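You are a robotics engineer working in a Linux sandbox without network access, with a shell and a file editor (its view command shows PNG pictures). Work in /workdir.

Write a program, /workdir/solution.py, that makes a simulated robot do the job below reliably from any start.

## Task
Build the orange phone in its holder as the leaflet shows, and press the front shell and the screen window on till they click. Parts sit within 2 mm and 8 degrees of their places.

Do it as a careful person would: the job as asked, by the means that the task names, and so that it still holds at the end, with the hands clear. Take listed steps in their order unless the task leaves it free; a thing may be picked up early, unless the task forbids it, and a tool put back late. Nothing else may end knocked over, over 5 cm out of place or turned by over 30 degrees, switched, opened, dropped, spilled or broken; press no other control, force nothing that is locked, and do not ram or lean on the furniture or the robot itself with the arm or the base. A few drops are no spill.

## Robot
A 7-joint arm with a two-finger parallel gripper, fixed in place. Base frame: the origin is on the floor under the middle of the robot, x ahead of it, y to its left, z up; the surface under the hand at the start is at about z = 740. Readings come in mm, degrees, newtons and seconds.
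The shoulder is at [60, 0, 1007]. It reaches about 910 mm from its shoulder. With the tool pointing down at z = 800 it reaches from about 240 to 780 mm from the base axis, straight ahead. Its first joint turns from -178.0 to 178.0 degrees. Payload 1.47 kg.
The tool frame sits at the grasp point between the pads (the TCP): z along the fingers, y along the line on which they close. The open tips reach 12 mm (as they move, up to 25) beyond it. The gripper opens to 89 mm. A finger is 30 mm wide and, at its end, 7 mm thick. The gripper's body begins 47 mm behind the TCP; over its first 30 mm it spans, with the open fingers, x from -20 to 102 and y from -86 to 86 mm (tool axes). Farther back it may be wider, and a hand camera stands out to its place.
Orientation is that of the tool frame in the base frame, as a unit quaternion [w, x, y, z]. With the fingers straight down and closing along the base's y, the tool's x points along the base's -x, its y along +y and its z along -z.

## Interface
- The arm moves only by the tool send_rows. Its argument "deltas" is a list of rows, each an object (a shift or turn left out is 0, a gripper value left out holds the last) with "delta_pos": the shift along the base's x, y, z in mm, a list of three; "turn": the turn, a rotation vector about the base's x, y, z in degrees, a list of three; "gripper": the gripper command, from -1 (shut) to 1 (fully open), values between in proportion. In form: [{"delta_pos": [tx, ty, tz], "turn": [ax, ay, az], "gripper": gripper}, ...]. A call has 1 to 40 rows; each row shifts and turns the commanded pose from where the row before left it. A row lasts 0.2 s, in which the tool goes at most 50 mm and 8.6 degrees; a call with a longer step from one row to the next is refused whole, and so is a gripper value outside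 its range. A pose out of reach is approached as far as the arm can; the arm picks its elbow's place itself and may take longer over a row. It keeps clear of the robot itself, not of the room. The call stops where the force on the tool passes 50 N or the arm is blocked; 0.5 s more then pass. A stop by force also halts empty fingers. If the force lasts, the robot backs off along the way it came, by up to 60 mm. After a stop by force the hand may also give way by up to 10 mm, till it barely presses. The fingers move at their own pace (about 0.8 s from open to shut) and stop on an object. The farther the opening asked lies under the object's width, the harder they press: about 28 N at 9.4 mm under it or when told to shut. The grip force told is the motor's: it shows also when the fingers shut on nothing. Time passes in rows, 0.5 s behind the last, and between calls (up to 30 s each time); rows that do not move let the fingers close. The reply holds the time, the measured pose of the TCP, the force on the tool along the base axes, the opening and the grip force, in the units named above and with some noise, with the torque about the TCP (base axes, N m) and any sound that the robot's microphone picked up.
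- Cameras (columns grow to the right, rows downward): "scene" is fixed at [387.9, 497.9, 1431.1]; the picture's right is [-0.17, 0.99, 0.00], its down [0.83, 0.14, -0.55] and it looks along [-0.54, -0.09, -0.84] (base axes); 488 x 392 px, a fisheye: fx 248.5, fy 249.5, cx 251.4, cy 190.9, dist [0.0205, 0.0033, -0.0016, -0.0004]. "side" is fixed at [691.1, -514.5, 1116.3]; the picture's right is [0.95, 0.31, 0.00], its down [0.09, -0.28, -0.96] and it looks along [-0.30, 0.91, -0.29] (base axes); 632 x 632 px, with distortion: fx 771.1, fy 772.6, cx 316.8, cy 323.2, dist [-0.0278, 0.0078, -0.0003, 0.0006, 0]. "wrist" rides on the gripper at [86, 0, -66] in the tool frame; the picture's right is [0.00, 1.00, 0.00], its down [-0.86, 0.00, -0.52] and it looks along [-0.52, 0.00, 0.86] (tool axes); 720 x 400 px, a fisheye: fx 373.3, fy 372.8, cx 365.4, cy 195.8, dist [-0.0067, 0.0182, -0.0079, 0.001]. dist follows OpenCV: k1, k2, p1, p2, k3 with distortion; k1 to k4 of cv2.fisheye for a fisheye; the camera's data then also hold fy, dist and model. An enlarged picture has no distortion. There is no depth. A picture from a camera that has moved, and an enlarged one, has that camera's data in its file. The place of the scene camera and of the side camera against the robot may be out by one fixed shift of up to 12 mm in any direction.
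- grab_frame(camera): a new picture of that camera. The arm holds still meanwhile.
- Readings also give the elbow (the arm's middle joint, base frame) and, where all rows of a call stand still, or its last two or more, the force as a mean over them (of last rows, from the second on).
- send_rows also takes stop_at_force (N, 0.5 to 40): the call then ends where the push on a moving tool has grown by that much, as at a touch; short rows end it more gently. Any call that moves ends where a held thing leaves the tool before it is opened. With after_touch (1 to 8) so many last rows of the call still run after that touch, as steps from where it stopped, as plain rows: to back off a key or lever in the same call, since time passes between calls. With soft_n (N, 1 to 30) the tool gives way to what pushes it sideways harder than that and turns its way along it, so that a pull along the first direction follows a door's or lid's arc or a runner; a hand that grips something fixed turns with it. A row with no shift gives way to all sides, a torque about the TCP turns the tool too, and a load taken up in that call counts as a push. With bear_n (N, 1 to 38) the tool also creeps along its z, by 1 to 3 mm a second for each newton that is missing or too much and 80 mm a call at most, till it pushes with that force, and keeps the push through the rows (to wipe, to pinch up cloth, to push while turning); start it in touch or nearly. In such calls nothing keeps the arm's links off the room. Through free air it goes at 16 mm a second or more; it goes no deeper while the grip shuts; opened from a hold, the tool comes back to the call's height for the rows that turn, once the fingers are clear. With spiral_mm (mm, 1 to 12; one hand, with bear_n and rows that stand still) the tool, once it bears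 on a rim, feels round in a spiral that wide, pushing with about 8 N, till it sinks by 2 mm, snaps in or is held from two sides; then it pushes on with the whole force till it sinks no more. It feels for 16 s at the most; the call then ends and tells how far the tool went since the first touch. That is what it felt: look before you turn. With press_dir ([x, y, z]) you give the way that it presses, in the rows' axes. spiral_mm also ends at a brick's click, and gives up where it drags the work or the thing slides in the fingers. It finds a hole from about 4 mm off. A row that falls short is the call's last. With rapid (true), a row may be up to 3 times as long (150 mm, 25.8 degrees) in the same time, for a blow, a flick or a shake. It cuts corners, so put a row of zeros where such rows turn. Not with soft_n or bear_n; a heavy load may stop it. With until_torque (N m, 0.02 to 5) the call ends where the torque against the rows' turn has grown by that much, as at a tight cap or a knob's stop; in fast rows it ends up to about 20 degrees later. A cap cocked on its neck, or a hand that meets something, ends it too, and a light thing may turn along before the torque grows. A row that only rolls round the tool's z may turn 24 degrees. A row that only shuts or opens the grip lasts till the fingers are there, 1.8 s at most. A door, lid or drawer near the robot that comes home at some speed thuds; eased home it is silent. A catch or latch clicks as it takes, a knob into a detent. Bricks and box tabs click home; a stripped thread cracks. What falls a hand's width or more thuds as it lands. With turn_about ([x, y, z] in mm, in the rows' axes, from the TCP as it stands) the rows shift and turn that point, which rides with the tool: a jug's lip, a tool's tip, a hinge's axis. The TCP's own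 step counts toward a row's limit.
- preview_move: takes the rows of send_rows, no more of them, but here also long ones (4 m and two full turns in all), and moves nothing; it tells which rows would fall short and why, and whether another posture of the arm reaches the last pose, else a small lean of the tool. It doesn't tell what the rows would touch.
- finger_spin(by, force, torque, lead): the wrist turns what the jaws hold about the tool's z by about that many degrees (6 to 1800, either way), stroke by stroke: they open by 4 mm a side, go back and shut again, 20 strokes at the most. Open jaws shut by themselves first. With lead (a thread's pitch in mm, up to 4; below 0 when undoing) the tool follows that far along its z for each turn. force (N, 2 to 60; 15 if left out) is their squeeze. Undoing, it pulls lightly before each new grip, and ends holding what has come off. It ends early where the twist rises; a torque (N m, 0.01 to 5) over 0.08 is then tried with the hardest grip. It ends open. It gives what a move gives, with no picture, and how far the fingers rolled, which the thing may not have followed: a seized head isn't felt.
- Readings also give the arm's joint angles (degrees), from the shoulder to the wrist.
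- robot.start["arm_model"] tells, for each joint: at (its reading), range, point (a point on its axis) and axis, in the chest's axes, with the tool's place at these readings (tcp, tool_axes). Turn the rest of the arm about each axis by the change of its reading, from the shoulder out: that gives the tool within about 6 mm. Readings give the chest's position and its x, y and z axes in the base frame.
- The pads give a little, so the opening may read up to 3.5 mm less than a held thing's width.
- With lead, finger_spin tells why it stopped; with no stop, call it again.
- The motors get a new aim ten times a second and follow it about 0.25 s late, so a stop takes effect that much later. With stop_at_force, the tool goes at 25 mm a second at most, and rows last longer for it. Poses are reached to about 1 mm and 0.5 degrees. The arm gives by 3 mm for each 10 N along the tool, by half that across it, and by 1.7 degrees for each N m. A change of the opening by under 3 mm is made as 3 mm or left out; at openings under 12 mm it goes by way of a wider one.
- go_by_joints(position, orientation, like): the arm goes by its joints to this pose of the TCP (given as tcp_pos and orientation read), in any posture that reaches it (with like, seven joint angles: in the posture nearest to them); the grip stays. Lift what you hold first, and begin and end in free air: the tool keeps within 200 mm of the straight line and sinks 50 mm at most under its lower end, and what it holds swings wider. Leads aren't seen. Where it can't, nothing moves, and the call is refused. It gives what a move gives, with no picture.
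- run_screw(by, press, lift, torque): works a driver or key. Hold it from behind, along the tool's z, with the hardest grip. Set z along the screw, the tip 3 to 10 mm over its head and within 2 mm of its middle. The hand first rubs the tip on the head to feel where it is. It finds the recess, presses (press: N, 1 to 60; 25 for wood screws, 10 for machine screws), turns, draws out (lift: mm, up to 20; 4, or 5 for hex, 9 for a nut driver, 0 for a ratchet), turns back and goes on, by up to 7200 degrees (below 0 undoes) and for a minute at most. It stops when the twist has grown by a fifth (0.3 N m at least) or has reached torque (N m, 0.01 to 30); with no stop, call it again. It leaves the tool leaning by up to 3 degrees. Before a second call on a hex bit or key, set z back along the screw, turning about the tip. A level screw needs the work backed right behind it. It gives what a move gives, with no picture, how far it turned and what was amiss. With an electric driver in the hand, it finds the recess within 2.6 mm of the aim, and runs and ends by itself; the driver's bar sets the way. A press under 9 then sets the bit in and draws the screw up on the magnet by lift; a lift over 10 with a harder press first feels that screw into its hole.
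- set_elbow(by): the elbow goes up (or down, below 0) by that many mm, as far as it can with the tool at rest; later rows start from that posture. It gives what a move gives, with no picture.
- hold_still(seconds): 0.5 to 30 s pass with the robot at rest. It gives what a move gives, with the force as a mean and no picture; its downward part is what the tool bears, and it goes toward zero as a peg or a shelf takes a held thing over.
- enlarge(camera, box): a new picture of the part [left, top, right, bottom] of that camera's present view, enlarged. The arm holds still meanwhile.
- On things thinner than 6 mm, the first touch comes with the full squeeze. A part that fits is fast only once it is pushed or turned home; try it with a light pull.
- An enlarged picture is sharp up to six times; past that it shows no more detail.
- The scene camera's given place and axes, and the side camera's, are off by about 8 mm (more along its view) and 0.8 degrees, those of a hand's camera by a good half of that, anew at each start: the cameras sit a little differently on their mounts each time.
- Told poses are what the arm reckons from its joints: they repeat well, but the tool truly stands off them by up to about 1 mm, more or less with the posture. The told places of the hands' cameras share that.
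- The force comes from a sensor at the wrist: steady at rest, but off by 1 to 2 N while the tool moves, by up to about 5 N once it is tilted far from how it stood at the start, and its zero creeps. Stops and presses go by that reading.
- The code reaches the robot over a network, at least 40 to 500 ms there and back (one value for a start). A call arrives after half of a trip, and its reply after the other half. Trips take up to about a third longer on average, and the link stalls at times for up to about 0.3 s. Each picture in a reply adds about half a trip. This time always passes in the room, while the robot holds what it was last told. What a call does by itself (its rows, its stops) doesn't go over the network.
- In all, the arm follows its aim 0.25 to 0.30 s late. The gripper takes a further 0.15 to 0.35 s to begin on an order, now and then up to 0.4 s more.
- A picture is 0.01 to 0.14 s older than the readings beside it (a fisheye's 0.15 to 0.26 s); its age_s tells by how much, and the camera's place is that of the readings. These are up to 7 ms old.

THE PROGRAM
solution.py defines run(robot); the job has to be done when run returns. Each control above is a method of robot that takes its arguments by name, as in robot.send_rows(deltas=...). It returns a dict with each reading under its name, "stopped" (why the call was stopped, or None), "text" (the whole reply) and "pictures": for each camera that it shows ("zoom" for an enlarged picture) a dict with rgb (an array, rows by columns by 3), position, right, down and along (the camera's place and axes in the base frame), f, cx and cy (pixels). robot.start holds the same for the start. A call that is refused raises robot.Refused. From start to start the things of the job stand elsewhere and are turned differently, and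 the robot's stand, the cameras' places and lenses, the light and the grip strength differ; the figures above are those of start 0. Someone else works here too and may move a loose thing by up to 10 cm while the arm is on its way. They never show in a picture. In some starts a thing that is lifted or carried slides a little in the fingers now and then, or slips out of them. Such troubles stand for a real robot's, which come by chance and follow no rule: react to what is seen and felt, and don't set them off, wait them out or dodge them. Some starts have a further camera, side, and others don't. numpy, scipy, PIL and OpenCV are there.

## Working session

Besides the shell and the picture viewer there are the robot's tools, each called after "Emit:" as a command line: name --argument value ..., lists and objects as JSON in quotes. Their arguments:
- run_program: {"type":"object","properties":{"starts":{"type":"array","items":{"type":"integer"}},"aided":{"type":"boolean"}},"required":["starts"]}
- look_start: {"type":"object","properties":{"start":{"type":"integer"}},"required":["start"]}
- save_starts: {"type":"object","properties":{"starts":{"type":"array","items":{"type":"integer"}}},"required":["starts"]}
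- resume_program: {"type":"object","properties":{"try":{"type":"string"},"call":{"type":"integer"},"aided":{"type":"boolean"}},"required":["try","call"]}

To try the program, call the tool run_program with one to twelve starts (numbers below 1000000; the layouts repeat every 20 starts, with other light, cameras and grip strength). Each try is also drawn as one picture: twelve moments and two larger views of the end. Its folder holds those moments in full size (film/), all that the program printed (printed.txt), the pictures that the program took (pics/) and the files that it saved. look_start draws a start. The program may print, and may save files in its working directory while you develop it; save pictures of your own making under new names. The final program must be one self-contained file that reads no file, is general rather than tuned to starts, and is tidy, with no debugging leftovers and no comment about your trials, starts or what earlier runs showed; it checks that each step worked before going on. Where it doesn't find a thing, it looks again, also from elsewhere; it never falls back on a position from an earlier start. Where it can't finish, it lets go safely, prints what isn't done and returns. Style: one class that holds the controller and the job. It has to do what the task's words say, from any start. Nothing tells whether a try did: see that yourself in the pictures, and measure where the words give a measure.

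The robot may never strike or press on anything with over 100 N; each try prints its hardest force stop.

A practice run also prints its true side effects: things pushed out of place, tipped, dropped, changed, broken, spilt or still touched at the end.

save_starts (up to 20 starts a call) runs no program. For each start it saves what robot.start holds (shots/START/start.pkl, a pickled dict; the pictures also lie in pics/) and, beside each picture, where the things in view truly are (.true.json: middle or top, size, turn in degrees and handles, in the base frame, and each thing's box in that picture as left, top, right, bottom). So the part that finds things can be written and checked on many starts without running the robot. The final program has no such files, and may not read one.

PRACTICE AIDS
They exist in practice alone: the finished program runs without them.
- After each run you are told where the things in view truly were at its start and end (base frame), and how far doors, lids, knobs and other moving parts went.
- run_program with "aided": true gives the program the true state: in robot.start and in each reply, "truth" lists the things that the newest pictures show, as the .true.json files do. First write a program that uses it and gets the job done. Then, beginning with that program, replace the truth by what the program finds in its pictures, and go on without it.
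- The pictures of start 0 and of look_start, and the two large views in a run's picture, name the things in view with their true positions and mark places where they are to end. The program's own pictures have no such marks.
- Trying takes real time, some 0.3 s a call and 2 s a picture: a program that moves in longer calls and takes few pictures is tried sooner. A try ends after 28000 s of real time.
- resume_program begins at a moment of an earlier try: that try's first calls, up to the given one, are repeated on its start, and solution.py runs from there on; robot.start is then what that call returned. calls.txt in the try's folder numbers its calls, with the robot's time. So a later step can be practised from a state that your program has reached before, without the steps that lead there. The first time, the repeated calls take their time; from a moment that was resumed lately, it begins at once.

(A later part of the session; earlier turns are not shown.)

```bash
cd /workdir && cat src/a_head.py
```

```text
"""Builds the orange phone in its holder, part by part as the leaflet shows.

Lengths are in mm and angles in degrees. Poses are 4 x 4 matrices. Every part has its origin in the
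middle of its underside, with y toward the earpiece end of the phone and z up.
"""
import re
from functools import lru_cache
from itertools import islice, product

import cv2
import numpy as np
from scipy.ndimage import gaussian_filter1d, median_filter
from scipy.optimize import least_squares, linprog
from scipy.spatial.transform import Rotation

SHOULDER = (60, 0, 1007)
TABLE = 740.0
MAT_TOP, HOLDER_TOP, POST_TOP = TABLE + 6, TABLE + 10, TABLE + 13

MAT, WOOD, ORANGE, GREEN = (70, 110, 150), (110, 80, 55), (200, 105, 55), (60, 110, 70)
BLACK, KEY, GREY, SILVER, GOLD = (50, 50, 50), (85, 85, 85), (140, 140, 135), (205, 200, 190), (215, 175, 80)

# Cues: how the colour changes from just outside an outline to just inside it.
LIGHTER, DARKER = (.33, .33, .33), (-.33, -.33, -.33)
WARMER, COOLER, REDDER = (.5, 0, -.5), (-.5, 0, .5), (1, 0, 0)
LESS_BLUE, MORE_GREEN, GREENER, PALER, ANY = (0, 0, -1), (0, 1, 0), (-.6, .5, -.6), (.4, 0, .6), (0, 0, 0)


def face(x, y, width, length, height, colour, cue, foot=None, corner=.6, wheel=False):
    """A patch of a part as seen from above; a length of 0 makes it a disc, and a wheel is a disc on its rim.

    Its outline shows at `height`, and at `foot` on the side that faces the camera. Without a cue
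    the outline is not measured.
    """
    return dict(x=x, y=y, width=width, length=length, height=height, colour=colour, cue=cue,
                foot=height if foot is None else foot, corner=corner, wheel=wheel)


HOUSING_POCKETS = {
    'cell': (0, -14, 38, 56), 'motor': (16, 27, 8, 16), 'ringer': (-12, 28, 20, 0),
    'earphone connector': (-19, 47.5, 8, 13), 'camera': (2, 47, 10, 10),
    'left diode': (-11, 60, 9, 9), 'right diode': (11, 60, 9, 9),
    'mouthpiece': (11, -60.3, 8, 0), 'charging connector': (-7, -60.3, 13, 8), 'aerial': (0, -49, 44, 8)}
BOARD_POCKETS = {'earpiece': (0, 58.5, 15, 7), 'screen': (0, 24, 44, 56),
                 'number pad': (0, -43.5, 44, 37), 'call keys': (0, -14.5, 44, 16)}
HOLDER_STOPS = ([(x, y, 7.92, 19.9) for x in (-33.3, 33.3) for y in (-48, 48)]
                + [(0, y, 29.9, 7.92) for y in (-72.3, 72.3)])
CONTACTS = [face(x, y, 6.05, 0, 1.1, SILVER, LIGHTER) for x in (-14, 0, 14) for y in (-56.5, -47.85, -39.2, -30.55, -14.5)]
DIODE = [face(0, 0, 9, 9, 4.1, SILVER, ANY, corner=.9), face(0, 0, 6.5, 0, 4.6, GOLD, LESS_BLUE, 4.2)]

FACES = {
    'holder': [face(0, 0, 82, 160, 0, SILVER, None)]
    + [face(*stop, 3.3, BLACK, DARKER, 0, 1) for stop in HOLDER_STOPS],
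    'housing': [face(0, 0, 58, 136, 6, ORANGE, WARMER, 0, 6), face(0, 0, 54.4, 132.4, 4, GREY, COOLER, 6, 10)]
    + [face(x, y, w + .7, l and l + .7, 4, ORANGE, LESS_BLUE, corner=.8) for x, y, w, l in HOUSING_POCKETS.values()]
    + [face(x, y, 8, 9, 8.4, ORANGE, None) for x in (-22.5, 22.5) for y in (-62, 62)],
    'cell': [face(0, 0, 37.7, 55.7, 6, SILVER, REDDER, 0, .9), face(0, 19.7, 38, 16.6, 6, (55, 90, 165), None),
             face(0, 18.5, 27, 5.5, 6, (150, 165, 200), None), face(0, -17, 24, 8, 6, GREY, None)]
    + [face(0, y, 27, 3.6, 6, GREY, None) for y in (3.7, -2.4)]
    + [face(x, 26.3, 3, 3, 6, GOLD, WARMER, corner=.4) for x in (-12, -7, -2)],
    'motor': [face(0, 0, 8, 16, 5.5, (50, 95, 165), (-1, 0, .3), 0, .9), face(0, 0, 5, 7, 5.9, SILVER, REDDER, corner=.4)],
    'ringer': [face(0, 0, 20, 0, 3.6, BLACK, LESS_BLUE, 0), face(0, 0, 15.1, 0, 5.8, SILVER, LIGHTER)],
    'earphone connector': [face(0, 0, 8, 13, 5.5, (75, 145, 85), (0, .5, -.5), 0, .9),
                           face(0, 0, 2, 9, 5.9, GOLD, REDDER, corner=.4)],
    'camera': [face(0, 0, 10, 10, 5.5, BLACK, LESS_BLUE, 0, .9), face(0, 0, 7, 7, 5.9, GOLD, REDDER, corner=.4)],
    'left diode': DIODE,
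    'right diode': DIODE,
    'mouthpiece': [face(0, 0, 8, 0, 5.7, (175, 60, 55), WARMER, 0), face(0, 0, 4.5, 0, 5.9, GOLD, MORE_GREEN)],
    'charging connector': [face(0, 0, 12.7, 7.7, 5.5, SILVER, REDDER, 0, .9)]
    + [face(x, 0, 1.35, 3.1, 5.9, BLACK, DARKER, corner=.3) for x in (-3.15, 3.15)],
    'aerial': [face(0, 0, 44, 8, 5.5, (205, 160, 60), WARMER, 0, .9)]
    + [face(0, y, 36.2, 1.3, 5.9, ORANGE, (.3, -1, 0), corner=.3) for y in (-2, 2)],
    'board': [face(0, 0, 50, 127, 3, GREEN, GREENER, 0, 3)]
    + [face(x, y, w + .7, l + .7, 3, GREEN, ANY, corner=1.5) for x, y, w, l in BOARD_POCKETS.values()]
    + CONTACTS + [face(x, 60, 3.25, 0, 3, BLACK, ANY) for x in (-21.5, 21.5)],
    'contacts': [face(0, 0, 50, 127, 3, GREEN, None)] + CONTACTS,
    'earpiece': [face(0, 0, 15, 7, 3.6, GREY, REDDER, 0, .9), face(0, 0, 11, 3.6, 3.8, BLACK, DARKER, corner=.4)],
    'screen': [face(0, 0, 43.25, 55.3, 4, SILVER, REDDER), face(0, 0, 40.75, 51.6, 4, BLACK, DARKER)],
    'number pad': [face(0, 0, 44, 37, 2.1, GREY, REDDER, 0, 1.5), face(0, 0, 41.45, 34.4, 7.4, KEY, DARKER, 2.4, 2.5)]
    + [face(x, y, 2.5, 4, 7.4, SILVER, None) for x in (-14, 0, 14) for y in (-13, -4.3, 4.3, 13)]
    + [face(x, 0, .7, 34.6, 7.4, BLACK, DARKER, corner=.35) for x in (-7.05, 7.05)]
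    + [face(0, y, 41.6, .7, 7.4, BLACK, DARKER, corner=.35) for y in (-8.8, 0, 8.8)],
    'call keys': [face(0, 0, 44, 16, 2.1, GREY, REDDER, 0, 1.5), face(0, 0, 41.45, 13.4, 7.4, KEY, DARKER, 2.4, 2.5),
                  face(-2.1, 0, 4.3, 0, 7.4, SILVER, LIGHTER), face(-2.1, 0, 2.6, 0, 7.4, KEY, DARKER),
                  face(2.3, 0, 3.4, 4.2, 7.4, GREY, None), face(-14, 0, 9, 2.6, 7.4, (85, 140, 95), None),
                  face(14, 0, 9, 2.6, 7.4, (160, 90, 85), None)]
    + [face(x, 0, .7, 11, 7.4, BLACK, DARKER, corner=.35) for x in (-7.05, 7.05)],
    'shell': [face(0, 0, 57.8, 135.8, 9.9, BLACK, LESS_BLUE, 0, 7), face(0, 24, 53, 59.4, 11.05, ORANGE, WARMER, 9.9, 3),
              face(0, 24, 48, 56.8, 9.9, BLACK, COOLER, 11.05, 1.5)]
    + [face(0, y, w, l, 9.9, MAT, None) for y, w, l in ((-43.5, 42.8, 35.85), (-14.5, 42.8, 14.9), (24, 39.85, 49.85))]
    + [face(0, y, 12, .7, 9.9, SILVER, LIGHTER, corner=.3) for y in (58, 59.6, 61.2)],
    'window': [face(0, 0, 46.8, 55.9, 1, (115, 128, 145), PALER, 0)],
}


def size_of(faces):
    height = 6 if faces is DIODE else round(max(f['height'] for f in faces))
    return faces[0]['width'], faces[0]['length'] or faces[0]['width'], height


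def tumbled(name):
    """The looks of a stray part on any ground: top up and, if it is small, on its back, a side or an end.

    A plain face has its longer side along x.
    """
    body, *marks = FACES[name]
    looks = {(name, 'top'): [body if body['cue'] is PALER else {**body, 'cue': ANY}, *marks]}
    long, short = sorted(size_of(FACES[name])[:2], reverse=True)
    thick = max(f['height'] for f in FACES[name]) - .2
    if short < 30:
        sides = {'back': (long, short * bool(body['length']), thick), 'side': (long, thick, short)}
        if short < long < 20:
            sides['end'] = short, thick, long
        looks.update({(name, side): [face(0, 0, *size, body['colour'], ANY, 0, .9)] for side, size in sides.items()})
    return looks


LOOKS = {name: tumbled(name) for name in FACES}
LOOKS['ringer']['ringer', 'side'] = [face(0, 0, 20, 5.8, 20, BLACK, None), face(0, .9, 20, 4, 10, BLACK, ANY, wheel=True),
                                     face(0, -2, 15.1, 1.8, 10, SILVER, REDDER, corner=.4, wheel=True)]
FACES.update({look: faces for looks in LOOKS.values() for look, faces in looks.items()})
SIZES = {name: size_of(faces) for name, faces in FACES.items()}

# Solid blocks (x, y, width, length, bottom, top) of the things that aren't simply a box.
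BLOCKS = {
    'holder': [(0, 0, 82, 160, -10, 0)] + [(*stop, 0, 3.3) for stop in HOLDER_STOPS],
    'housing': [(0, 0, 58, 136, 0, 4)]
    + [block for s in (-1, 1) for block in (
        (28.1 * s, 0, 1.8, 136, 0, 6), (0, 67.1 * s, 58, 1.8, 0, 6), (22.5 * s, 62, 8, 9, 0, 8.4),
        (22.5 * s, -62, 8, 9, 0, 8.4), (21.5 * s, 60, 2.4, 2.4, 0, 13), (26 * s, -60, 1.6, 6, 0, 12))],
    'number pad': [(0, 0, 44, 37, 0, 2.4), (0, 0, 41.45, 34.4, 0, 7.4)],
    'call keys': [(0, 0, 44, 16, 0, 2.4), (0, 0, 41.45, 13.4, 0, 7.4)],
    'shell': [(0, y, 58, length, 0, 9.9) for y, length in ((-64.7, 6.6), (-23.8, 3.6), (-4, 6.1), (58.45, 19.1))]
    + [block for s in (-1, 1) for block in ((25.2 * s, 0, 7.6, 136, 0, 9.9), (20.7 * s, 24, 1.6, 50, 0, 9.9),
                                            (25.25 * s, 24, 2.5, 59.4, 0, 11.05), (0, 24 + 29.05 * s, 53, 1.3, 0, 11.05))],
}

# The leaflet's steps: what each part goes on, where it sits there, and the height of the edge it has to pass.
STEPS = {
    'housing': ('holder', (0, 0, 0), 3.3),
    **{name: ('housing', (*HOUSING_POCKETS[name][:2], 2), 4) for name in HOUSING_POCKETS},
    'board': ('housing', (0, 0, 8.4), 13),
    **{name: ('board', (*BOARD_POCKETS[name][:2], 1.1), 3) for name in BOARD_POCKETS},
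    'shell': ('housing', (0, 0, 6), 13),
    'window': ('shell', (0, 24, 9.9), 13.05),
}

# How to hold a part: the hand's yaws against it and its leans in order of choice, the height of the fingertips on
# the part, and the top and width of what they pinch. A leaning hand holds by the fingers' lower corners, which
# keeps the fingers off the neighbours.
ACROSS, ALONG, STEEP, SHALLOW = (0, 180), (-90, 90), (25, 30, 35, 20), (10, 15, 20, 25, 30)
GRIPS = {
    'housing': (ACROSS, SHALLOW, 1.5, 6, 58),
    'cell': (ACROSS, (15, 20, 25, 30, 35), 3.4, 6, 38),
    'motor': (ACROSS, STEEP, 3.4, 5.7, 8),
    'ringer': ((-38,), (*STEEP, 39), 1.4, 3.6, 20),
    'earphone connector': (ACROSS, (30, 35, 25), 3.3, 5.7, 8),
    'camera': (ACROSS, STEEP, 2.4, 5.7, 10),
    'left diode': (ALONG, (30, 25, 35), 1.9, 4.2, 9),
    'right diode': (ALONG, (30, 25, 35), 1.9, 4.2, 9),
    'mouthpiece': (ALONG, STEEP, 2.4, 5.7, 8),
    'charging connector': (ALONG, STEEP, 3.3, 5.7, 8),
    'aerial': (ACROSS, STEEP, 3.3, 5.7, 44),
    'board': (ACROSS, SHALLOW, -1.5, 3, 50),
    'earpiece': (ACROSS, STEEP, 1.4, 3.7, 15),
    'screen': (ACROSS, SHALLOW, 1.5, 4, 44),
    'number pad': (ACROSS, (15, 20, 25, 10), 3.6, 7.4, 41.6),
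    'call keys': (ACROSS, (20, 25, 15), 3.6, 7.4, 41.6),
    'shell': (ACROSS, SHALLOW, 3, 9.9, 58),
    'window': (ACROSS, (0,), -2, 1, 46.8),
}

# These go in inner edge first, as the outer finger has to stay above the housing's rim.
TIPPED = {'left diode': 6.5, 'right diode': 6.5, 'mouthpiece': -6.5}

# Beside these, the fingertips have to be above the housing's rim before they open.
WIDE = ('cell', 'aerial')

# A part that is to be rolled onto its next face is taken at this lean.
ROLL_LEAN = 58

# How far the fingertips have to get below the top of a stray part for a sure grip.
FIRM_BITE = 2.3
CHART_GRAIN = .7

# How far the parts that carry others can shift and turn in their seats.
PLAY = {'housing': (.45, .4), 'board': (1.1, .8), 'shell': (.6, .4)}

# In the housing, the board's contacts are the only marks on it that can't be taken for other edges.
MARKS = {'board': 'contacts'}

# Where a fingertip feels whether a part is down, if not in the middle of its top.
FEEL_AT = {'housing': (0, 0, 2), 'board': (0, 4, 1.1), 'number pad': (0, 0, 7.4), 'call keys': (0, 0, 7.4),
           'shell': (0, 9.3, 11.05)}
CLICKING = ('shell', 'window')
UNPROPPED = ('housing', 'shell')
COVERED = {'board': 'housing', 'shell': 'board'}
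FELT_FLAT = ('screen', 'number pad', 'call keys', *CLICKING)
TURNS = (0, 180, 30, -30, 60, 90, -60, -90, 120, -120, 150, -150)
ATTEMPTS = 6

# How far each joint is to stay from the ends of its range. The first and the fourth keep the arm off its own base.
JOINT_MARGINS = np.array([19, 5, 5, 12, 5, 5, 8])

# Places in the holder's frame from above which the mats on its two sides are in view.
LOOKOUTS = [(-165, -110), (-165, 20), (165, 20), (165, -110)]
SPARE_LOOKOUTS = [(240, -40), (90, -40), (-90, -40), (-240, -40)]

# The leaflet stands behind the holder and leans back, and other people's things stand beyond the left mat.
# These corners of the hand have to stay clear of them.
LEAFLET_FOOT, LEAFLET_SLOPE, MATS_END, MATS_FRONT, CLUTTER_HEIGHT = 135, .36, -290, -150, 55
HAND = [(x, s * y, z) for x, y, z in ((102, 30, -47), (102, 30, -77), (20, 86, -47), (-58, 35, -84), (-55, 55, -230))
        for s in (-1, 1)]


def pose(shift=(0, 0, 0), turn=(0, 0, 0)):
    matrix = np.eye(4)
    matrix[:3, :3] = Rotation.from_rotvec(turn, degrees=True).as_matrix()
    matrix[:3, 3] = shift
    return matrix


def shifted(matrix, shift):
    return pose(shift) @ matrix


def apply(matrix, points):
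    return np.asarray(points, float) @ matrix[:3, :3].T + matrix[:3, 3]


def inverse(matrix):
    return np.linalg.inv(matrix)


def turn_of(matrix):
    return Rotation.from_matrix(matrix[:3, :3]).as_rotvec(degrees=True)


def yaw_of(matrix):
    return np.degrees(np.arctan2(matrix[1, 0], matrix[0, 0]))


def bearing_of(matrix):
    return np.degrees(np.arctan2(matrix[1, 3], matrix[0, 3] - SHOULDER[0]))


def distance(one, other):
    """How far apart two poses are, seen from above."""
    return np.linalg.norm(one[:2, 3] - other[:2, 3])


def attitude(yaw, lean):
    """Fingers down and leaning toward the camera's side, which at a yaw of 0 is +y."""
    down = np.eye(4)
    down[:3, :3] = [[0, 1, 0], [1, 0, 0], [0, 0, -1]]
    return pose(turn=(0, 0, yaw)) @ pose(turn=(lean, 0, 0)) @ down


def lookout(bearing):
    """A tool pose high above the table, with the camera looking down."""
    return pose(SHOULDER, (0, 0, bearing - 90)) @ pose((0, 420, 95)) @ attitude(0, 30)


def tip_at(point, yaw, lean, opening):
    """The tool pose that puts the lowest place midway between the fingertips on a point."""
    tool = attitude(yaw, lean)
    return shifted(tool, np.asarray(point) - apply(tool, (-15 * np.sign(lean), 0, finger_reach(opening))))


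def finger_reach(opening):
    """How far the fingertips stand beyond the TCP; they swing on links of 55 mm."""
    return np.sqrt(55 ** 2 - ((opening - 18) / 2) ** 2) - 29.95


def is_small(name):
    return min(SIZES[name][:2]) < 30


def is_round(name):
    return not FACES[name][0]['length']


def any_turn(name):
    return [0] if is_round(name) else range(-180, 180, 10 if max(SIZES[name]) < 25 else 6)


def blocks_of(name):
    width, length, height = SIZES[name]
    return BLOCKS.get(name, [(0, 0, width, length, 0, height)])


def underside(name, where):
    """Points spread over the underside of a part."""
    across, along = np.array(SIZES[name][:2]) / 2 - (1 if is_small(name) else 2.5)
    return apply(where, [(x, y, 0) for x in np.linspace(-across, across, int(across) + 3)
                         for y in np.linspace(-along, along, int(along) + 3) if not is_round(name) or np.hypot(x, y) <= across])


def finger_blocks(opening):
    tip = finger_reach(opening)
    return [block for s in (-1, 1) for block in ((0, s * (opening / 2 + 3.5), 30, 7, tip - 22, tip),
                                                 (0, s * (opening / 2 + 14), 34, 28, -47, tip - 22))]
< truncated lines 303-401 >
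...: the pixel found, the normal and the edge's strength."""
    pixels = project(view, apply(where, points))
    along = project(view, apply(where, points + .1 * np.cross((0, 0, 1), normals))) - pixels
    along /= np.linalg.norm(along, axis=1, keepdims=True)
    across = along[:, ::-1] * (-1, 1)
    outward = project(view, apply(where, points + .1 * normals)) - pixels
    across *= np.sign((across * outward).sum(1, keepdims=True))
    steps = np.arange(-round(reach) - 4, round(reach) + 4.1, .5)
    line = pixels[:, None] + across[:, None] * steps[:, None]
    profile = np.mean([sample(view['image'], line + along[:, None] * k) for k in (-3, -1.5, 0, 1.5, 3)], axis=0)
    edge = contrast(-2 * gaussian_filter1d(profile, 2, axis=1, order=1), cues[:, None])
    peaks = (edge >= np.roll(edge, 1, 1)) & (edge >= np.roll(edge, -1, 1))
    best = np.argmax((edge * peaks * np.exp(-.5 * (steps / reach) ** 2))[:, 8:-8], 1) + 8
    index = np.arange(len(best))
    before, strength, after = edge[index, best - 1], edge[index, best], edge[index, best + 1]
    offset = steps[best] + np.clip(.25 * (before - after) / np.minimum(before - 2 * strength + after, -1e-6), -.5, .5)
    return pixels + across * offset[:, None], across, strength * peaks[index, best]


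def fit(view, name, guess, slack, solids=(), span=0., yaws=(0,)):
    """Fits a part's outlines to a picture. Returns its pose and the share of the outline that was found.

    `slack` is how far each of the three shifts and three turns may be off from the guess. `span` and
    `yaws` widen the first search; `solids` may hide the part.
    """
    view, outline, eye = prepared(view, name), outline_of(name), view['camera'][:3, 3]
    near = ((apply(inverse(guess), eye)[:2] - outline[:, :2]) * outline[:, 2:4]).sum(1) > 0
    points = np.c_[outline[:, :2], np.where(near, outline[:, 5], outline[:, 4])]
    placed = apply(guess, points)
    seen = in_picture(view, project(view, placed), 8) & ~hidden(placed, eye, solids)
    seen &= ~hidden(placed, eye, [(guess, BLOCKS.get(name, []))], -.3)
    if seen.sum() < 12:
        return guess, 0.
    points, normals, cues = points[seen], np.c_[outline[seen, 2:4], np.zeros(seen.sum())], outline[seen, 6:9]
    pixel = np.linalg.norm(placed[seen] - eye, axis=1).mean() / view['focal'][0]
    grain = max(.3, 1.5 * pixel, span / 20)
    change = np.zeros(6)
    if span:
        soft = cv2.GaussianBlur(view['image'], (0, 0), max(.7, .5 * grain / pixel))
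        ticks = np.arange(-round(span / grain), round(span / grain) + 1) * grain
        shifts = np.array([(x, y, 0) for x in ticks for y in ticks])
        few, best = slice(None, None, 1 + len(points) // 160), -np.inf
        for yaw in yaws:
            inside, outside = (sample(soft, project(view, apply(guess, apply(
                pose(turn=(0, 0, yaw)), points[few] + side * normals[few]) + shifts[:, None])))
                for side in (-grain, grain))
            score = np.tanh(contrast(inside - outside, cues[few]) / 30).mean(1) - np.hypot(*shifts.T[:2]) / span / 30
            if score.max() > best:
                best, change = score.max(), np.r_[shifts[score.argmax()], 0, 0, yaw]

    def moved(by):
        return guess @ pose(by[:3], by[3:])

    stiffness = np.diag(1 / np.square(slack))
    for reach in np.maximum(np.array([2.5, 1.5, .8, .8]) * grain / pixel, 2):
        edges, across, strength = find_edges(view, moved(change), points, normals, cues, reach)

        def misses(by):
            return ((project(view, apply(moved(by), points)) - edges) * across).sum(1)

        slope = np.array([misses(change + 1e-3 * axis) - misses(change) for axis in np.eye(6)]).T * 1e3
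        for _ in range(5):
            miss = misses(change)
            weight = np.tanh(np.maximum(strength, 0) / 4) ** 2 / (1 + (miss / max(.5, reach / 5)) ** 2)
            weighted = slope.T * weight
            change -= np.linalg.solve(weighted @ slope + stiffness, weighted @ miss + stiffness @ change)
    found = (abs(misses(change)) < max(1., .15 / pixel)) * np.tanh(np.maximum(strength, 0) / 3)
    inner = outline[seen, 9] > 0
    if inner.any() and not inner.all():
        # A part has to show its marks, and against the mat its outer outline too.
        around = sample(view['image'], project(view, apply(moved(change), points + 3 * normals))[None, ~inner])
        if name != 'holder' and is_mat(around).mean() > .5:
            return moved(change), min(found.mean(), 2 * found[inner].mean(), 2 * found[~inner].mean())
        if is_small(name):
            return moved(change), min(found.mean(), 2 * found[inner].mean())
    return moved(change), found.mean()


def freedom(name, across, up, yaw, tilt=0):
    """The slack of a fit. A round part has no yaw to measure."""
    return np.maximum([across, across, up, tilt, tilt, yaw * (not is_round(name))], .01)


def fit_loosely(view, name, guess, solids, span, yaws):
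    """Fits a part at the guessed height and tilt, or at others if that fits clearly better."""
    where, found = fit(view, name, guess, freedom(name, 5, 0, 5), solids, span, yaws)
    raised, found_raised = fit(view, name, where, freedom(name, 5, 5, 5), solids, 1.5)
    if found_raised > found + .1:
        where, found = raised, found_raised
    tilted, found_tilted = fit(view, name, where, freedom(name, 5, 5, 5, 8), solids, 2)
    return (tilted, found_tilted) if found_tilted > found + .15 else (where, found)


def fit_holder(view, guess, span):
    """Fits the holder while the camera's place on the hand, and so its distance from the holder, is in doubt."""
    ray = guess[:3, 3] - view['camera'][:3, 3]
    fits = []
    for farther in (0, -6, 6, -12, 12, -18, 18, -24, 24):
        where = shifted(guess, farther * ray / np.linalg.norm(ray))
        for reach, yaws in ((span, (-3, -1.5, 0, 1.5, 3)), (2, (0,))):
            where, found = fit(view, 'holder', where, (10, 10, 10, 2, 2, 3), view['fingers'], reach, yaws)
        fits.append((where, found))
        if found > .95:
            break
    return max(fits, key=lambda item: item[1])


def crossing(eyes, points):
    """The point nearest to all the lines of sight from these eyes through these points."""
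    rays = np.subtract(points, eyes)
    rays /= np.linalg.norm(rays, axis=1, keepdims=True)
    across = np.eye(3) - rays[:, :, None] * rays[:, None]
    return np.linalg.solve(across.sum(0), np.einsum('nij,nj->i', across, eyes))


def tints(image):
    """Two hues and a faint brightness, all zero on the mat, so that shadows and gloss count little."""
    def raw(colours):
        red, green, blue = np.moveaxis(np.float32(colours), -1, 0)
        total = red + green + blue
        return np.stack([(red - blue) / (total + 30), (green - (red + blue) / 2) / (total + 30), .1 * np.log(total + 30)], -1)

    return raw(image) - raw(MAT)


def ground_point(eye, direction, height):
    return eye + direction * (height - eye[2]) / direction[2]


def spot(view, name, yaws, height):
    """Places in a picture that look like the part lying at that height, as (likeness, pose), best first."""
    grain = .7 if max(SIZES[name]) < 25 else 1.4
    template = template_of(name, grain)
    eye, top = view['camera'][:3, 3], height + np.median([f['height'] for f in FACES[name]])
    middle = ground_point(eye, view['camera'][:3, 2], top)
    ticks = np.arange(-view['field'], view['field'], grain)
    grid = np.stack([*np.meshgrid(ticks, ticks), np.zeros((len(ticks),) * 2)], -1)
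    corner = np.array(template.shape[1::-1]) // 2
    found = []
    for yaw in yaws:
        plane = pose(middle, (0, 0, yaw))
        pixels = project(view, apply(plane, grid))
        plan = sample(view['image'], pixels) * view['balance']
        plan[~in_picture(view, pixels, 0)] = MAT
        pattern = cv2.matchTemplate(plan[..., 0], template[..., 0], cv2.TM_CCOEFF_NORMED)
        unlike = cv2.matchTemplate(tints(plan), tints(template), cv2.TM_SQDIFF) / np.square(tints(template)).sum()
        likeness = .45 * pattern + .55 * (1 - unlike)
        for _ in range(3):
            _, best, _, at = cv2.minMaxLoc(likeness)
            found.append((best, plane @ pose((*ticks[at + corner], height - top))))
            cv2.circle(likeness, at, int(corner.min()), -1, -1)
    return sorted(found, key=lambda item: -item[0])


def arrivals(before, after, name):
    """Points at which something like the part has turned up between two pictures from one place, likeliest first."""
    eye, grain, near = after['camera'][:3, 3], .5, np.ones((5, 5))
    ticks = np.arange(-after['field'], after['field'], grain)
    grid = np.stack([*np.meshgrid(ticks, ticks), np.zeros((len(ticks),) * 2)], -1)
    grid += ground_point(eye, after['camera'][:3, 2], HOLDER_TOP)
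    plans, shown = [], True
    for view in (before, after):
        pixels = project(view, grid)
        plans.append(cv2.GaussianBlur(sample(view['image'], pixels) * after['balance'], (0, 0), .8))
        shown &= in_picture(view, pixels, 2)
    old, new = np.log(np.float32(plans) + 25)
    # The arm's shadow changes broad areas.
    window = int(2.5 * min(SIZES[name][:2]) + 24) // 4
    shade = median_filter((new - old)[4::8, 4::8], (window, window, 1))
    new -= cv2.resize(shade, new.shape[:2])
    # What the earlier picture shows a millimetre away doesn't count as a change.
    change = np.linalg.norm(new - np.clip(new, cv2.erode(old, near), cv2.dilate(old, near)), axis=-1) * shown
    changed = cv2.morphologyEx((change > .13).astype(np.uint8), cv2.MORPH_OPEN, np.ones((3, 3)))
    count, labels = cv2.connectedComponents(cv2.morphologyEx(changed, cv2.MORPH_CLOSE, near))
    palette, area, found = tints([f['colour'] for f in FACES[name]]), np.prod(SIZES[name][:2]) / grain ** 2, []
    for blob in (labels == label for label in range(1, count)):
        unlike = np.linalg.norm(tints(plans[1][blob])[:, None] - palette, axis=-1).min(1)
        weight = change[blob] * np.exp(-(unlike / .16) ** 2)
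        point = np.average(grid[blob], 0, weight + 1e-3)
        if blob.sum() < 5 * area and weight.sum() > area / 100 and not hidden(point[None], eye, after['fingers'], 3)[0]:
            found.append((weight.sum() / max(area, blob.sum()), point))
    return [point for score, point in sorted(found, key=lambda item: -item[0]) if score > .04]


def stands_out(view, look, where):
    """The share of a look's outer outline that has the part's one colour inside and another outside."""
    outline = outline_of(look)
    outline = outline[outline[:, 9] == 0]
    inside, outside = (np.log(sample(view['image'], project(view, apply(where, np.c_[
        outline[:, :2] + side * outline[:, 2:4], outline[:, 4]]))[None])[0] * view['balance'] + 25) for side in (-.7, 1.2))
    colour = np.median(inside, axis=0)
    off = colour - np.log(np.add(FACES[look][0]['colour'], 25))
    likeness = np.clip(2.5 - abs(off.mean()) / .35 - np.linalg.norm(off - off.mean()) / .25, 0, 1)
    return likeness * np.mean(np.linalg.norm(outside - colour, axis=1) > .06 + 1.5 * np.linalg.norm(inside - colour, axis=1))


def askew(view, look, guess):
    """Poses round a guess at which a part's outlines match a picture: level ones near by, then any."""
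    view, outline, eye = prepared(view, look), outline_of(look), view['camera'][:3, 3]
    outline = outline[::1 + len(outline) // 130]
    points, normals = outline[:, [0, 1, 4]], outline[:, 2:5] * (1, 1, 0)
    grain = max(SIZES[look]) ** .6 / 10
    soft = cv2.GaussianBlur(view['image'], (0, 0), .6 * grain * view['focal'][0] / np.linalg.norm(guess[:3, 3] - eye))
    shifts = np.array([(x, y, 0) for x in range(-15, 16) for y in range(-15, 16)]) * 1.2 * grain
    offsets = (project(view, guess[:3, 3] + shifts) - project(view, guess[:3, 3]))[:, None]
    steepest, matches, plain = np.degrees(np.arctan2(25, SIZES[look][1::-1])), [], []
    for share, way in [(0, 0)] + [(share, np.radians(way)) for share in (.3, .65, 1) for way in range(0, 360, 45)]:
        tilt = share * steepest * (np.cos(way), np.sin(way))
        for yaw in range(-40, 41, 4):
            where = guess @ pose(turn=(0, 0, yaw)) @ pose(turn=(*tilt, 0))
            inside, outside = (sample(soft, project(view, apply(where, points + side * normals)) + offsets)
                               for side in (-grain, grain))
            score = np.tanh(contrast(inside - outside, outline[:, 6:9]) / 15).mean(1)
            matches.append((score.max(), shifted(where, shifts[score.argmax()])))
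            if not share:
                score -= np.hypot(*shifts.T[:2]) / grain / 60
                plain.append((score.max(), shifted(where, shifts[score.argmax()])))
    return [where for found, count in ((plain, 2), (matches, 6))
            for _, where in sorted(found, key=lambda match: -match[0])[:count]]


def fit_askew(view, look, guess, solids):
    """Fits a long part that may lie turned, and tilted against something."""
    def refined(where):
        for _ in range(3):
            where, found = fit(view, look, where, freedom(look, 5, 5, 5, 8), solids, 2.5, (-2, 0, 2))
        return where, found

    best = max(map(refined, askew(view, look, guess)), key=lambda item: item[1])
    for rise, pitch, roll in [*np.diag([6, 6, 8]), *np.diag([-6, -6, -8]), (6, 6, 0), (6, -6, 0), (-6, 6, 0), (-6, -6, 0)]:
        if .35 < best[1] < .85:
            best = max(best, refined(shifted(best[0], (0, 0, rise)) @ pose(turn=(pitch, roll, 0))), key=lambda item: item[1])
    return best


def recognise(view, name, guess, solids, span):
    """Tries all the looks of a stray part near a guessed pose. Returns the best as (score, look, pose)."""
    if not is_small(name):
        where, found = fit_askew(view, (name, 'top'), guess, solids)
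        return found, (name, 'top'), where
    fits = []
    for look in LOOKS[name]:
        width, length, _ = SIZES[look]
        widest = 180 if look == ('ringer', 'side') else 45 if width == length else 90
        yaws = [0] if is_round(look) else np.arange(-widest, widest, min(7.5, 120 / max(width, length)))
        where, found = fit(view, look, guess, freedom(look, 5, 1, 90), solids, span, yaws)
        if look[1] == 'top' and width > 25 and found < .8:
            tilted, found_tilted = fit_askew(view, look, guess, solids)
            if found_tilted > max(.6, found + .1):
                where, found = tilted, found_tilted
        marked = (look[1] == 'top') * np.clip(4 * found - 1.5, 0, 1)
        fits.append(((found + stands_out(view, look, where)) / 2 + .3 * marked, look, where))
    score, look, where = max(fits, key=lambda item: item[0])
    if look == ('call keys', 'top'):
        # Only the red and the green lettering tell the two ends apart.
        lettering = [[(side * x, y, 7.4) for x in np.linspace(10, 18, 25) for y in (-1, 0, 1)] for side in (-1, 1)]
        left, right = sample(view['image'], project(view, apply(where, lettering))).mean(1) @ (1, -1, 0)
        where = where @ pose(turn=(0, 0, 180 * (left > right)))
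    return score, look, where
```

```bash
cd /workdir && sed -n 300,403p src/a_head.py
```

```text
    tip = finger_reach(opening)
    return [block for s in (-1, 1) for block in ((0, s * (opening / 2 + 3.5), 30, 7, tip - 22, tip),
                                                 (0, s * (opening / 2 + 14), 34, 28, -47, tip - 22))]


@lru_cache
def finger_points(opening):
    """Points on the ends of the fingers and on the sides that a leaning hand turns down."""
    points = []
    for _, middle, width, thickness, root, end in finger_blocks(opening):
        section = ([(-width / 2, z) for z in np.arange(root, end, 2)]
                   + [(x, end) for x in np.arange(-width / 2, width / 2 + 1, 2)])
        points += [(x, middle + y, z) for y in np.linspace(-thickness / 2, thickness / 2, int(thickness / 1.7)) for x, z in section]
    return np.array(points)


def outline_of(name):
    """Samples along a part's outlines. Columns: x, y, normal (2), far height, near height, cue (3), inner."""
    spacing = np.clip(max(SIZES[name]) / 20, .7, 2.5)
    rows = []
    for f in FACES[name]:
        if f['cue'] is None:
            continue
        if f['length']:
            samples = []
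            for nx, ny in ((0, 1), (1, 0), (0, -1), (-1, 0)):
                half = (f['width'] if ny else f['length']) / 2 - f['corner']
                for t in np.linspace(-half, half, int(2 * half / spacing) + 2):
                    samples.append((nx * f['width'] / 2 + t * ny, ny * f['length'] / 2 + t * nx, nx, ny))
        else:
            angles = np.linspace(0, 2 * np.pi, max(12, int(np.pi * f['width'] / spacing)), endpoint=False)
            samples = [(np.cos(a) * f['width'] / 2, np.sin(a) * f['width'] / 2, np.cos(a), np.sin(a)) for a in angles]
        inner = bool(rows)
        for x, y, nx, ny in samples:
            bulge = np.sqrt(f['width'] ** 2 / 4 - x ** 2) if f['wheel'] and ny else 0
            rows.append((x + f['x'], y + f['y'], nx, ny, f['height'] + bulge, f['foot'] - bulge, *f['cue'], inner))
    return np.array(rows)


def template_of(name, grain):
    """The part from above on its ground, at `grain` mm a pixel."""
    fine = 4 / grain
    columns, rows = (2 * int((side / 2 + 3) / grain) + 1 for side in SIZES[name][:2])
    image = np.full((4 * rows, 4 * columns, 3), WOOD if name == 'holder' else MAT, np.float32)
    y, x = np.mgrid[:4 * rows, :4 * columns]
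    x, y = (x + .5 - 2 * columns) / fine, (y + .5 - 2 * rows) / fine
    for f in FACES[name]:
        dx, dy = abs(x - f['x']), abs(y - f['y'])
        inside = (dx < f['width'] / 2) & (dy < f['length'] / 2) if f['length'] else np.hypot(dx, dy) < f['width'] / 2
        image[inside] = f['colour']
    return cv2.GaussianBlur(cv2.resize(image, (columns, rows), interpolation=cv2.INTER_AREA), (0, 0), .8)


def project(view, points):
    local = apply(inverse(view['camera']), points)
    flat = local[..., :2] / np.maximum(local[..., 2:], 1e-3)
    if view['fisheye'] is not None:
        radius = np.maximum(np.linalg.norm(flat, axis=-1, keepdims=True), 1e-9)
        angle = np.arctan(radius)
        flat = flat / radius * angle * np.polyval([*view['fisheye'][::-1], 1], angle ** 2)
    return view['centre'] + view['focal'] * flat


def sample(image, pixels):
    pixels = pixels.astype(np.float32)
    return cv2.remap(np.float32(image), pixels[..., 0], pixels[..., 1], cv2.INTER_LINEAR, borderMode=cv2.BORDER_REPLICATE)


def in_picture(view, pixels, margin):
    return ((pixels > margin) & (pixels < np.array(view['image'].shape[1::-1]) - 1 - margin)).all(-1)


def hidden(points, eye, solids, grow=1.):
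    """Which points lie behind one of the solids, each a pose with its blocks, as seen from the eye."""
    covered = np.zeros(len(points), bool)
    for where, blocks in solids:
        start, end = apply(inverse(where), points), apply(inverse(where), eye)
        ray = end - start + 1e-9
        for x, y, width, length, bottom, top in blocks:
            low = (np.array([x - width / 2 - grow, y - length / 2 - grow, bottom]) - start) / ray
            high = (np.array([x + width / 2 + grow, y + length / 2 + grow, top - .3]) - start) / ray
            covered |= np.maximum(np.minimum(low, high).max(1), 0) < np.minimum(np.maximum(low, high).min(1), 1)
    return covered


def is_mat(colours):
    return colours[..., 2] > 1.35 * colours[..., 0] + 8


def contrast(change, cues):
    return np.where(cues.any(-1), (change * cues).sum(-1), np.linalg.norm(change, axis=-1) / 1.7)


def prepared(view, name):
    """A clear part shows by raising the weakest of the three colours, whatever it lies on."""
    if FACES[name][0]['cue'] is not PALER:
        return view
    return {**view, 'image': np.repeat((view['image'] * view['balance']).min(-1, keepdims=True), 3, -1)}


def find_edges(view, where, points, normals, cues, reach):
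    """Looks across each outline sample for its edge: the pixel found, the normal and the edge's strength."""
    pixels = project(view, apply(where, points))
    along = project(view, apply(where, points + .1 * np.cross((0, 0, 1), normals))) - pixels
```

```bash
cd /workdir && cat src/b_core.py
```

```text
class PhoneBuilder:
    """Finds the holder and the parts with the wrist camera, and fits the parts by sight and by feel."""

    def __init__(self, robot):
        self.robot = robot
        self.reply = robot.start
        self.aim = self.tool()
        self.lens = robot.start['pictures']['wrist']
        self.mount = inverse(self.aim) @ self.told_camera(self.lens)
        self.hand_eye = self.mount
        self.balance = np.ones(3, np.float32)
        self.opening = self.reply['opening']
        self.elbow_side = 1
        self.clicked = False
        self.felt_bias = 0
        self.holder = None
        self.fitted = {}
        self.homes = {}
        self.loose = {}
        self.overviews = []
        self.before = []
        self.chart = None
        self.held = None
        self.width = 0

    # Moving

    def tool(self):
        w, x, y, z = self.reply['orientation']
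        return pose(self.reply['tcp_pos'], Rotation.from_quat([x, y, z, w]).as_rotvec(degrees=True))

    def force(self):
        return np.array(self.reply['contact_force'], float)

    def rows(self, start, goal, step):
        shift, turn = goal[:3, 3] - start[:3, 3], turn_of(goal @ inverse(start))
        count = int(max(1, np.ceil(np.linalg.norm(shift) / step), np.ceil(np.linalg.norm(turn) / 8)))
        return [{'delta_pos': (shift / count).tolist(), 'turn': (turn / count).tolist()}] * count

    def move(self, *legs, opening=None, settle=0, **options):
        """Goes through legs of (pose, mm a row). Returns whether it got to the end unstopped."""
        rows, goal = [], self.aim
        for target, step in legs:
            rows, goal = rows + self.rows(goal, target, step), target
        rows += [{}] * settle
        if opening is not None:
            self.opening = opening
            rows = [{**row, 'gripper': float(np.clip(opening / 44.5 - 1, -1, 1))} for row in rows or [{}]]
        for first in range(0, len(rows), 40):
            self.reply = self.robot.send_rows(deltas=rows[first:first + 40], **options)
            for sound in re.findall('snap|click|pop', self.reply.get('heard', '')):
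                self.clicked = sound != 'pop'
            if self.reply['stopped']:
                self.aim = self.tool()
                return False
        # The arm lands off its aim, partly by chance and partly for good; the aim takes over the lasting part.
        miss, load = inverse(goal) @ self.tool(), np.linalg.norm(self.force())
        astray = np.linalg.norm(miss[:3, 3]) > 4 + load
        share = 1 if astray else .4 if legs and load < 2.5 else 0
        self.aim = goal @ pose(share * miss[:3, 3], share * turn_of(miss))
        return not astray

    def kinematics(self, joints):
        """The tool's pose at these joint angles, the joints' axes and places, and the Jacobian."""
        model, chest = self.robot.start['arm_model'], self.robot.start['chest position']
        link, axes, points = pose(chest), [], []
        for axis, point, turn in zip(np.array(model['axis']), np.array(model['point']), joints - model['at']):
            axes.append(link[:3, :3] @ axis)
            points.append(apply(link, point))
            link = link @ pose(point, axis * turn)
            link[:3, 3] -= link[:3, :3] @ point
        tool = link @ np.r_[np.c_[np.transpose(model['tool_axes']), model['tcp']], [[0, 0, 0, 1]]]
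        return tool, np.array(axes), points, np.r_[np.cross(axes, tool[:3, 3] - points).T / 300, np.transpose(axes)]

    def posture(self, goal, swivel=40):
        """Joint angles for a pose, or None. The elbow is swung to one side, away from the arm's singular postures."""
        swivel, bearing = swivel * self.elbow_side, bearing_of(goal)
        joints = (np.array([bearing, 45, 0, 120, 0, 40, bearing - yaw_of(goal)])
                  + np.sign(swivel) * np.array([55, 0, -60, 0, 70, 0, -55]))
        limits = np.array(self.robot.start['arm_model']['range'])
        for _ in range(40):
            tool, axes, points, jacobian = self.kinematics(joints)
            miss = np.r_[(goal[:3, 3] - tool[:3, 3]) / 300, np.radians(turn_of(goal @ inverse(tool))),
                         -.3 * (np.sin(np.radians(swivel)) + axes[3, 2])]
            if np.linalg.norm(miss) < 2e-3:
                joints[6] = (joints[6] + 180) % 360 - 180
                free = (joints > limits[:, 0] + JOINT_MARGINS).all() and (joints < limits[:, 1] - JOINT_MARGINS).all()
                at_mast = points[2][0] < -50 and points[2][1] > 0
                return joints if free and not at_mast and np.linalg.svd(jacobian, compute_uv=False)[-1] > .12 else None
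            slope = np.r_[jacobian, [np.r_[.3 * np.cross(axes[:3], axes[3])[:, 2], np.zeros(4)]]]
            step = np.degrees(np.linalg.solve(slope.T @ slope + 1e-3 * np.eye(7), slope.T @ miss))
            joints = joints + step / max(1, abs(step).max() / 15)
        return None

    def swing(self, goal):
        """Goes to a pose in free air by the joints, into the planned posture."""
        x, y, z, w = Rotation.from_matrix(goal[:3, :3]).as_quat()
        for swivel in (40, 25, 10, -25):
            joints = self.posture(goal, swivel)
            if joints is None:
                continue
            try:
                self.reply = self.robot.go_by_joints(position=goal[:3, 3].tolist(), orientation=[w, x, y, z],
                                                     like=joints.tolist())
            except self.robot.Refused:
                continue
            self.aim = self.tool() if self.reply['stopped'] else goal
            return not self.reply['stopped']
        return False

    def route(self, start, goal, step):
        """Legs from one pose to another, with the hand turning the way that its last joint allows."""
        ends = [self.posture(start), self.posture(goal)]
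        roll = 0 if any(joints is None for joints in ends) else ends[0][6] - ends[1][6]
        if abs(roll) < 140:
            return [(start, step), (goal, step)]
        halfway = pose((start[:3, 3] + goal[:3, 3]) / 2, (0, 0, roll / 2)) @ shifted(start, -start[:3, 3])
        return [(start, step), (halfway, step), (goal, step)]

    def travel(self, goal, opening=None):
        """Takes the hand over the work to a pose, and sets the elbow right if it has wandered."""
        def raised(tool, height):
            return shifted(tool, (0, 0, max(0, height - tool[2, 3])))

        def go():
            return self.move(*self.route(raised(self.aim, TABLE + 62), raised(goal, TABLE + 62), 40), (goal, 12),
                             opening=opening, settle=7)

        if self.aim[2, 3] < TABLE + 55:
            self.move((raised(self.aim, TABLE + 62), 12))
        planned = self.posture(self.aim)
        wandered = 0 if planned is None else abs(planned - self.reply['joint angles']).max()
        if wandered > 22:
            self.move((raised(self.aim, TABLE + 90 + wandered), 35))
            self.swing(self.aim)
        if go():
            return True
        self.move((raised(self.aim, TABLE + 200), 25))
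        return self.swing(raised(goal, TABLE + 200)) and go()

    def carry(self, goal):
        """Takes a part gently to a pose in free air, by a way over the work if the arm can't go straight."""
        return self.move(*self.route(self.aim, goal, 12), settle=5) or self.holds() and self.travel(goal)

    def land(self, goal):
        """Comes down slowly to a pose, again while the arm lands off it. Too low does less harm than too high."""
        for attempt in range(9):
            if not self.move((shifted(goal, (0, 0, 2)), 3), (goal, .5), settle=1):
                return False
            miss = self.tool()[:3, 3] - goal[:3, 3]
            if -.22 - .1 * attempt < miss[2] < .22 + .02 * attempt and np.linalg.norm(miss[:2]) < .66 + .12 * attempt:
                break
        return True

    def touch(self, depth, fast=0):
        """Feels straight down by up to `depth`, the first `fast` mm quickly. Returns whether it met something."""
        start = self.aim
        if self.move((shifted(start, (0, 0, -fast)), 1.2), (shifted(start, (0, 0, -depth)), .5), stop_at_force=3):
            return False
        self.aim = shifted(start, (0, 0, self.tool()[2, 3] - start[2, 3]))
        return True

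    def fingertip_height(self):
        reach = finger_reach(self.reply['opening'] if self.reply['opening'] > 1 else -2)
        return apply(self.tool(), [(x, 0, reach) for x in (-15, 15)])[:, 2].min()

    # Seeing

    @staticmethod
    def told_camera(picture):
        axes = Rotation.from_matrix(np.c_[picture['right'], picture['down'], picture['along']])
        return pose(picture['position'], axes.as_rotvec(degrees=True))

    def view_of(self, picture, field=200):
        tool = self.told_camera(picture) @ inverse(self.mount)
        return dict(image=picture['rgb'].astype(np.float32), tool=tool, camera=tool @ self.hand_eye,
                    centre=np.array([picture['cx'], picture['cy']]), field=field, balance=self.balance,
                    fingers=[(tool, finger_blocks(self.reply['opening']))],
                    focal=np.array([picture['f'], picture.get('fy', picture['f'])]),
                    fisheye=picture['dist'] if picture.get('model') == 'fisheye' else None)

    def photo(self, points, margin=10):
        """An enlarged picture from the wrist that holds these points with a margin in mm."""
        lens = {**self.view_of(self.lens), 'camera': self.tool() @ self.hand_eye}
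        limit = np.array(lens['image'].shape[1::-1])
        pixels = project(lens, points).reshape(-1, 2).clip(0, limit)
        pad = margin * lens['focal'][0] / np.linalg.norm(np.mean(points, 0) - lens['camera'][:3, 3])
        half = np.clip(np.ptp(pixels, axis=0).max() / 2 + pad, 62, limit.min() / 2)
        middle = np.clip((pixels.min(0) + pixels.max(0)) / 2, half, limit - half)
        reply = self.robot.enlarge(camera='wrist', box=np.r_[middle - half, middle + half].tolist())
        return self.view_of(reply['pictures']['zoom'])

    def corners(self, name, where):
        width, length, height = SIZES[name]
        return apply(where, [(x * width / 2, y * length / 2, z) for x in (-1, 1) for y in (-1, 1) for z in (0, height)])

    def viewpoint(self, point, yaw, lean, away):
        """The tool pose at which the camera looks straight at a point."""
        tool = attitude(yaw, lean)
        camera = tool @ self.hand_eye
        return shifted(tool, np.asarray(point) - camera[:3, 2] * away - camera[:3, 3])

    def find_holder(self):
        """Looks from the start pose, then from lookouts round the robot, until it sees the holder."""
        view = self.view_of(self.lens, 450)
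        start = bearing_of(self.aim)
        self.move((shifted(self.aim, (0, 0, max(0, 1100 - self.aim[2, 3]))), 40), opening=89)
        for bearing in sorted((-45, -15, 15, 45, 75), key=lambda b: abs(b - start)) + [None]:
            likeness, guess = spot(view, 'holder', range(-180, 0, 5), HOLDER_TOP)[0]
            where, found = fit_holder(view, guess, 5)
            if likeness > .6 and found > .75:
                # The keypad end faces the robot.
                backward = where[:2, 1] @ where[:2, 3] < 0
                self.holder = pose((*where[:2, 3], HOLDER_TOP), (0, 0, yaw_of(where) + 180 * backward))
                return True
            if bearing is not None:
                self.swing(lookout(bearing))
                self.move(settle=5)
                view = self.view_of(self.robot.grab_frame(camera='wrist')['pictures']['wrist'], 450)
        return False

    def calibrate(self):
        """Measures how the camera sits on the hand, from views of the holder and two touches on it."""
        # The elbow swings toward the robot's front, which keeps it off the mast behind.
        self.elbow_side = -1 if bearing_of(self.holder) > 0 else 1
        self.move((shifted(self.aim, (0, 0, max(0, 1100 - self.aim[2, 3]))), 40))
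        self.swing(lookout(bearing_of(self.holder)))
        sights, touches = [], []

        def sight(span):
            view = self.photo(self.corners('holder', self.holder), 5)
            where, found = fit_holder(view, self.holder, span)
            if found > .75:
                sights.append((view['tool'], inverse(view['camera']) @ where))
                self.solve_hand_eye(sights, touches)
            return found > .75

        for yaw, lean in ((0, 25), (60, 25), (0, 45), (-60, 20), (0, 5)):
            holder = self.holder
            tool = self.viewpoint(holder[:3, 3], yaw_of(holder) + yaw, lean, 190)
            if self.posture(tool) is not None and self.travel(tool):
                sight(12 if sights else 24)
        for lean in (0, 25):
            tool = self.holder @ tip_at((0, -30, 0), 0, lean, -2)
            self.travel(shifted(tool, (0, 0, 4)), opening=0)
            if self.touch(9) and sight(3):
                touches.append(sights[-1][1])
                self.solve_hand_eye(sights, touches)
        return len(sights) >= 5 and len(touches) == 2

    def solve_hand_eye(self, sights, touches):
        marks = self.corners('holder', np.eye(4))[::2]
        tips = [(x, 0, finger_reach(-2)) for x in (-15, 15)]

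        def poses(x):
            return self.mount @ pose(x[:3], x[3:6]), self.holder @ pose(x[6:9], (0, 0, x[9]))

        def misses(x):
            hand_eye, holder = poses(x)
            return np.concatenate(
                [(apply(tool @ hand_eye @ seen, marks) - apply(holder, marks)).ravel() for tool, seen in sights]
                + [[20 * apply(inverse(hand_eye @ seen), tips)[:, 2].min() for seen in touches], x[:3] / 20, x[3:6] / 4])

        self.hand_eye, self.holder = poses(least_squares(misses, np.zeros(10)).x)

    def look_down(self, point, away):
        """Takes the camera above a point, or as nearly above it as the arm can. Returns whether it got there."""
        tools = (self.viewpoint(point, yaw_of(self.holder) + yaw, lean, away) for yaw, lean in (
            (0, 31), (0, 22), (0, 12), (180, 31), (-90, 31), (90, 31), (0, 0), (180, 15), (-90, 15), (90, 15)))
        return any(self.travel(tool, opening=89) for tool in tools if self.reaches(tool))

    def wide_photo(self):
        camera = self.tool() @ self.hand_eye
        view = self.photo(apply(camera, [(0, 0, 100)]), 100)
        return {**view, 'image': view['image'].astype(np.uint8), 'fitted': set(self.fitted)}

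    def survey(self, places):
        """Takes overview pictures above these places in the holder's frame."""
        views = [self.wide_photo() for x, y in places if self.look_down(apply(self.holder, (x, y, 0)), 290)]
        for view in views:
            colours = view['image'][::4, ::4].reshape(-1, 3)
            mat = colours[is_mat(colours)]
            if len(mat) > 1000:
                view['balance'] = self.balance = (MAT / np.median(mat, axis=0)).astype(np.float32)
        return views
```

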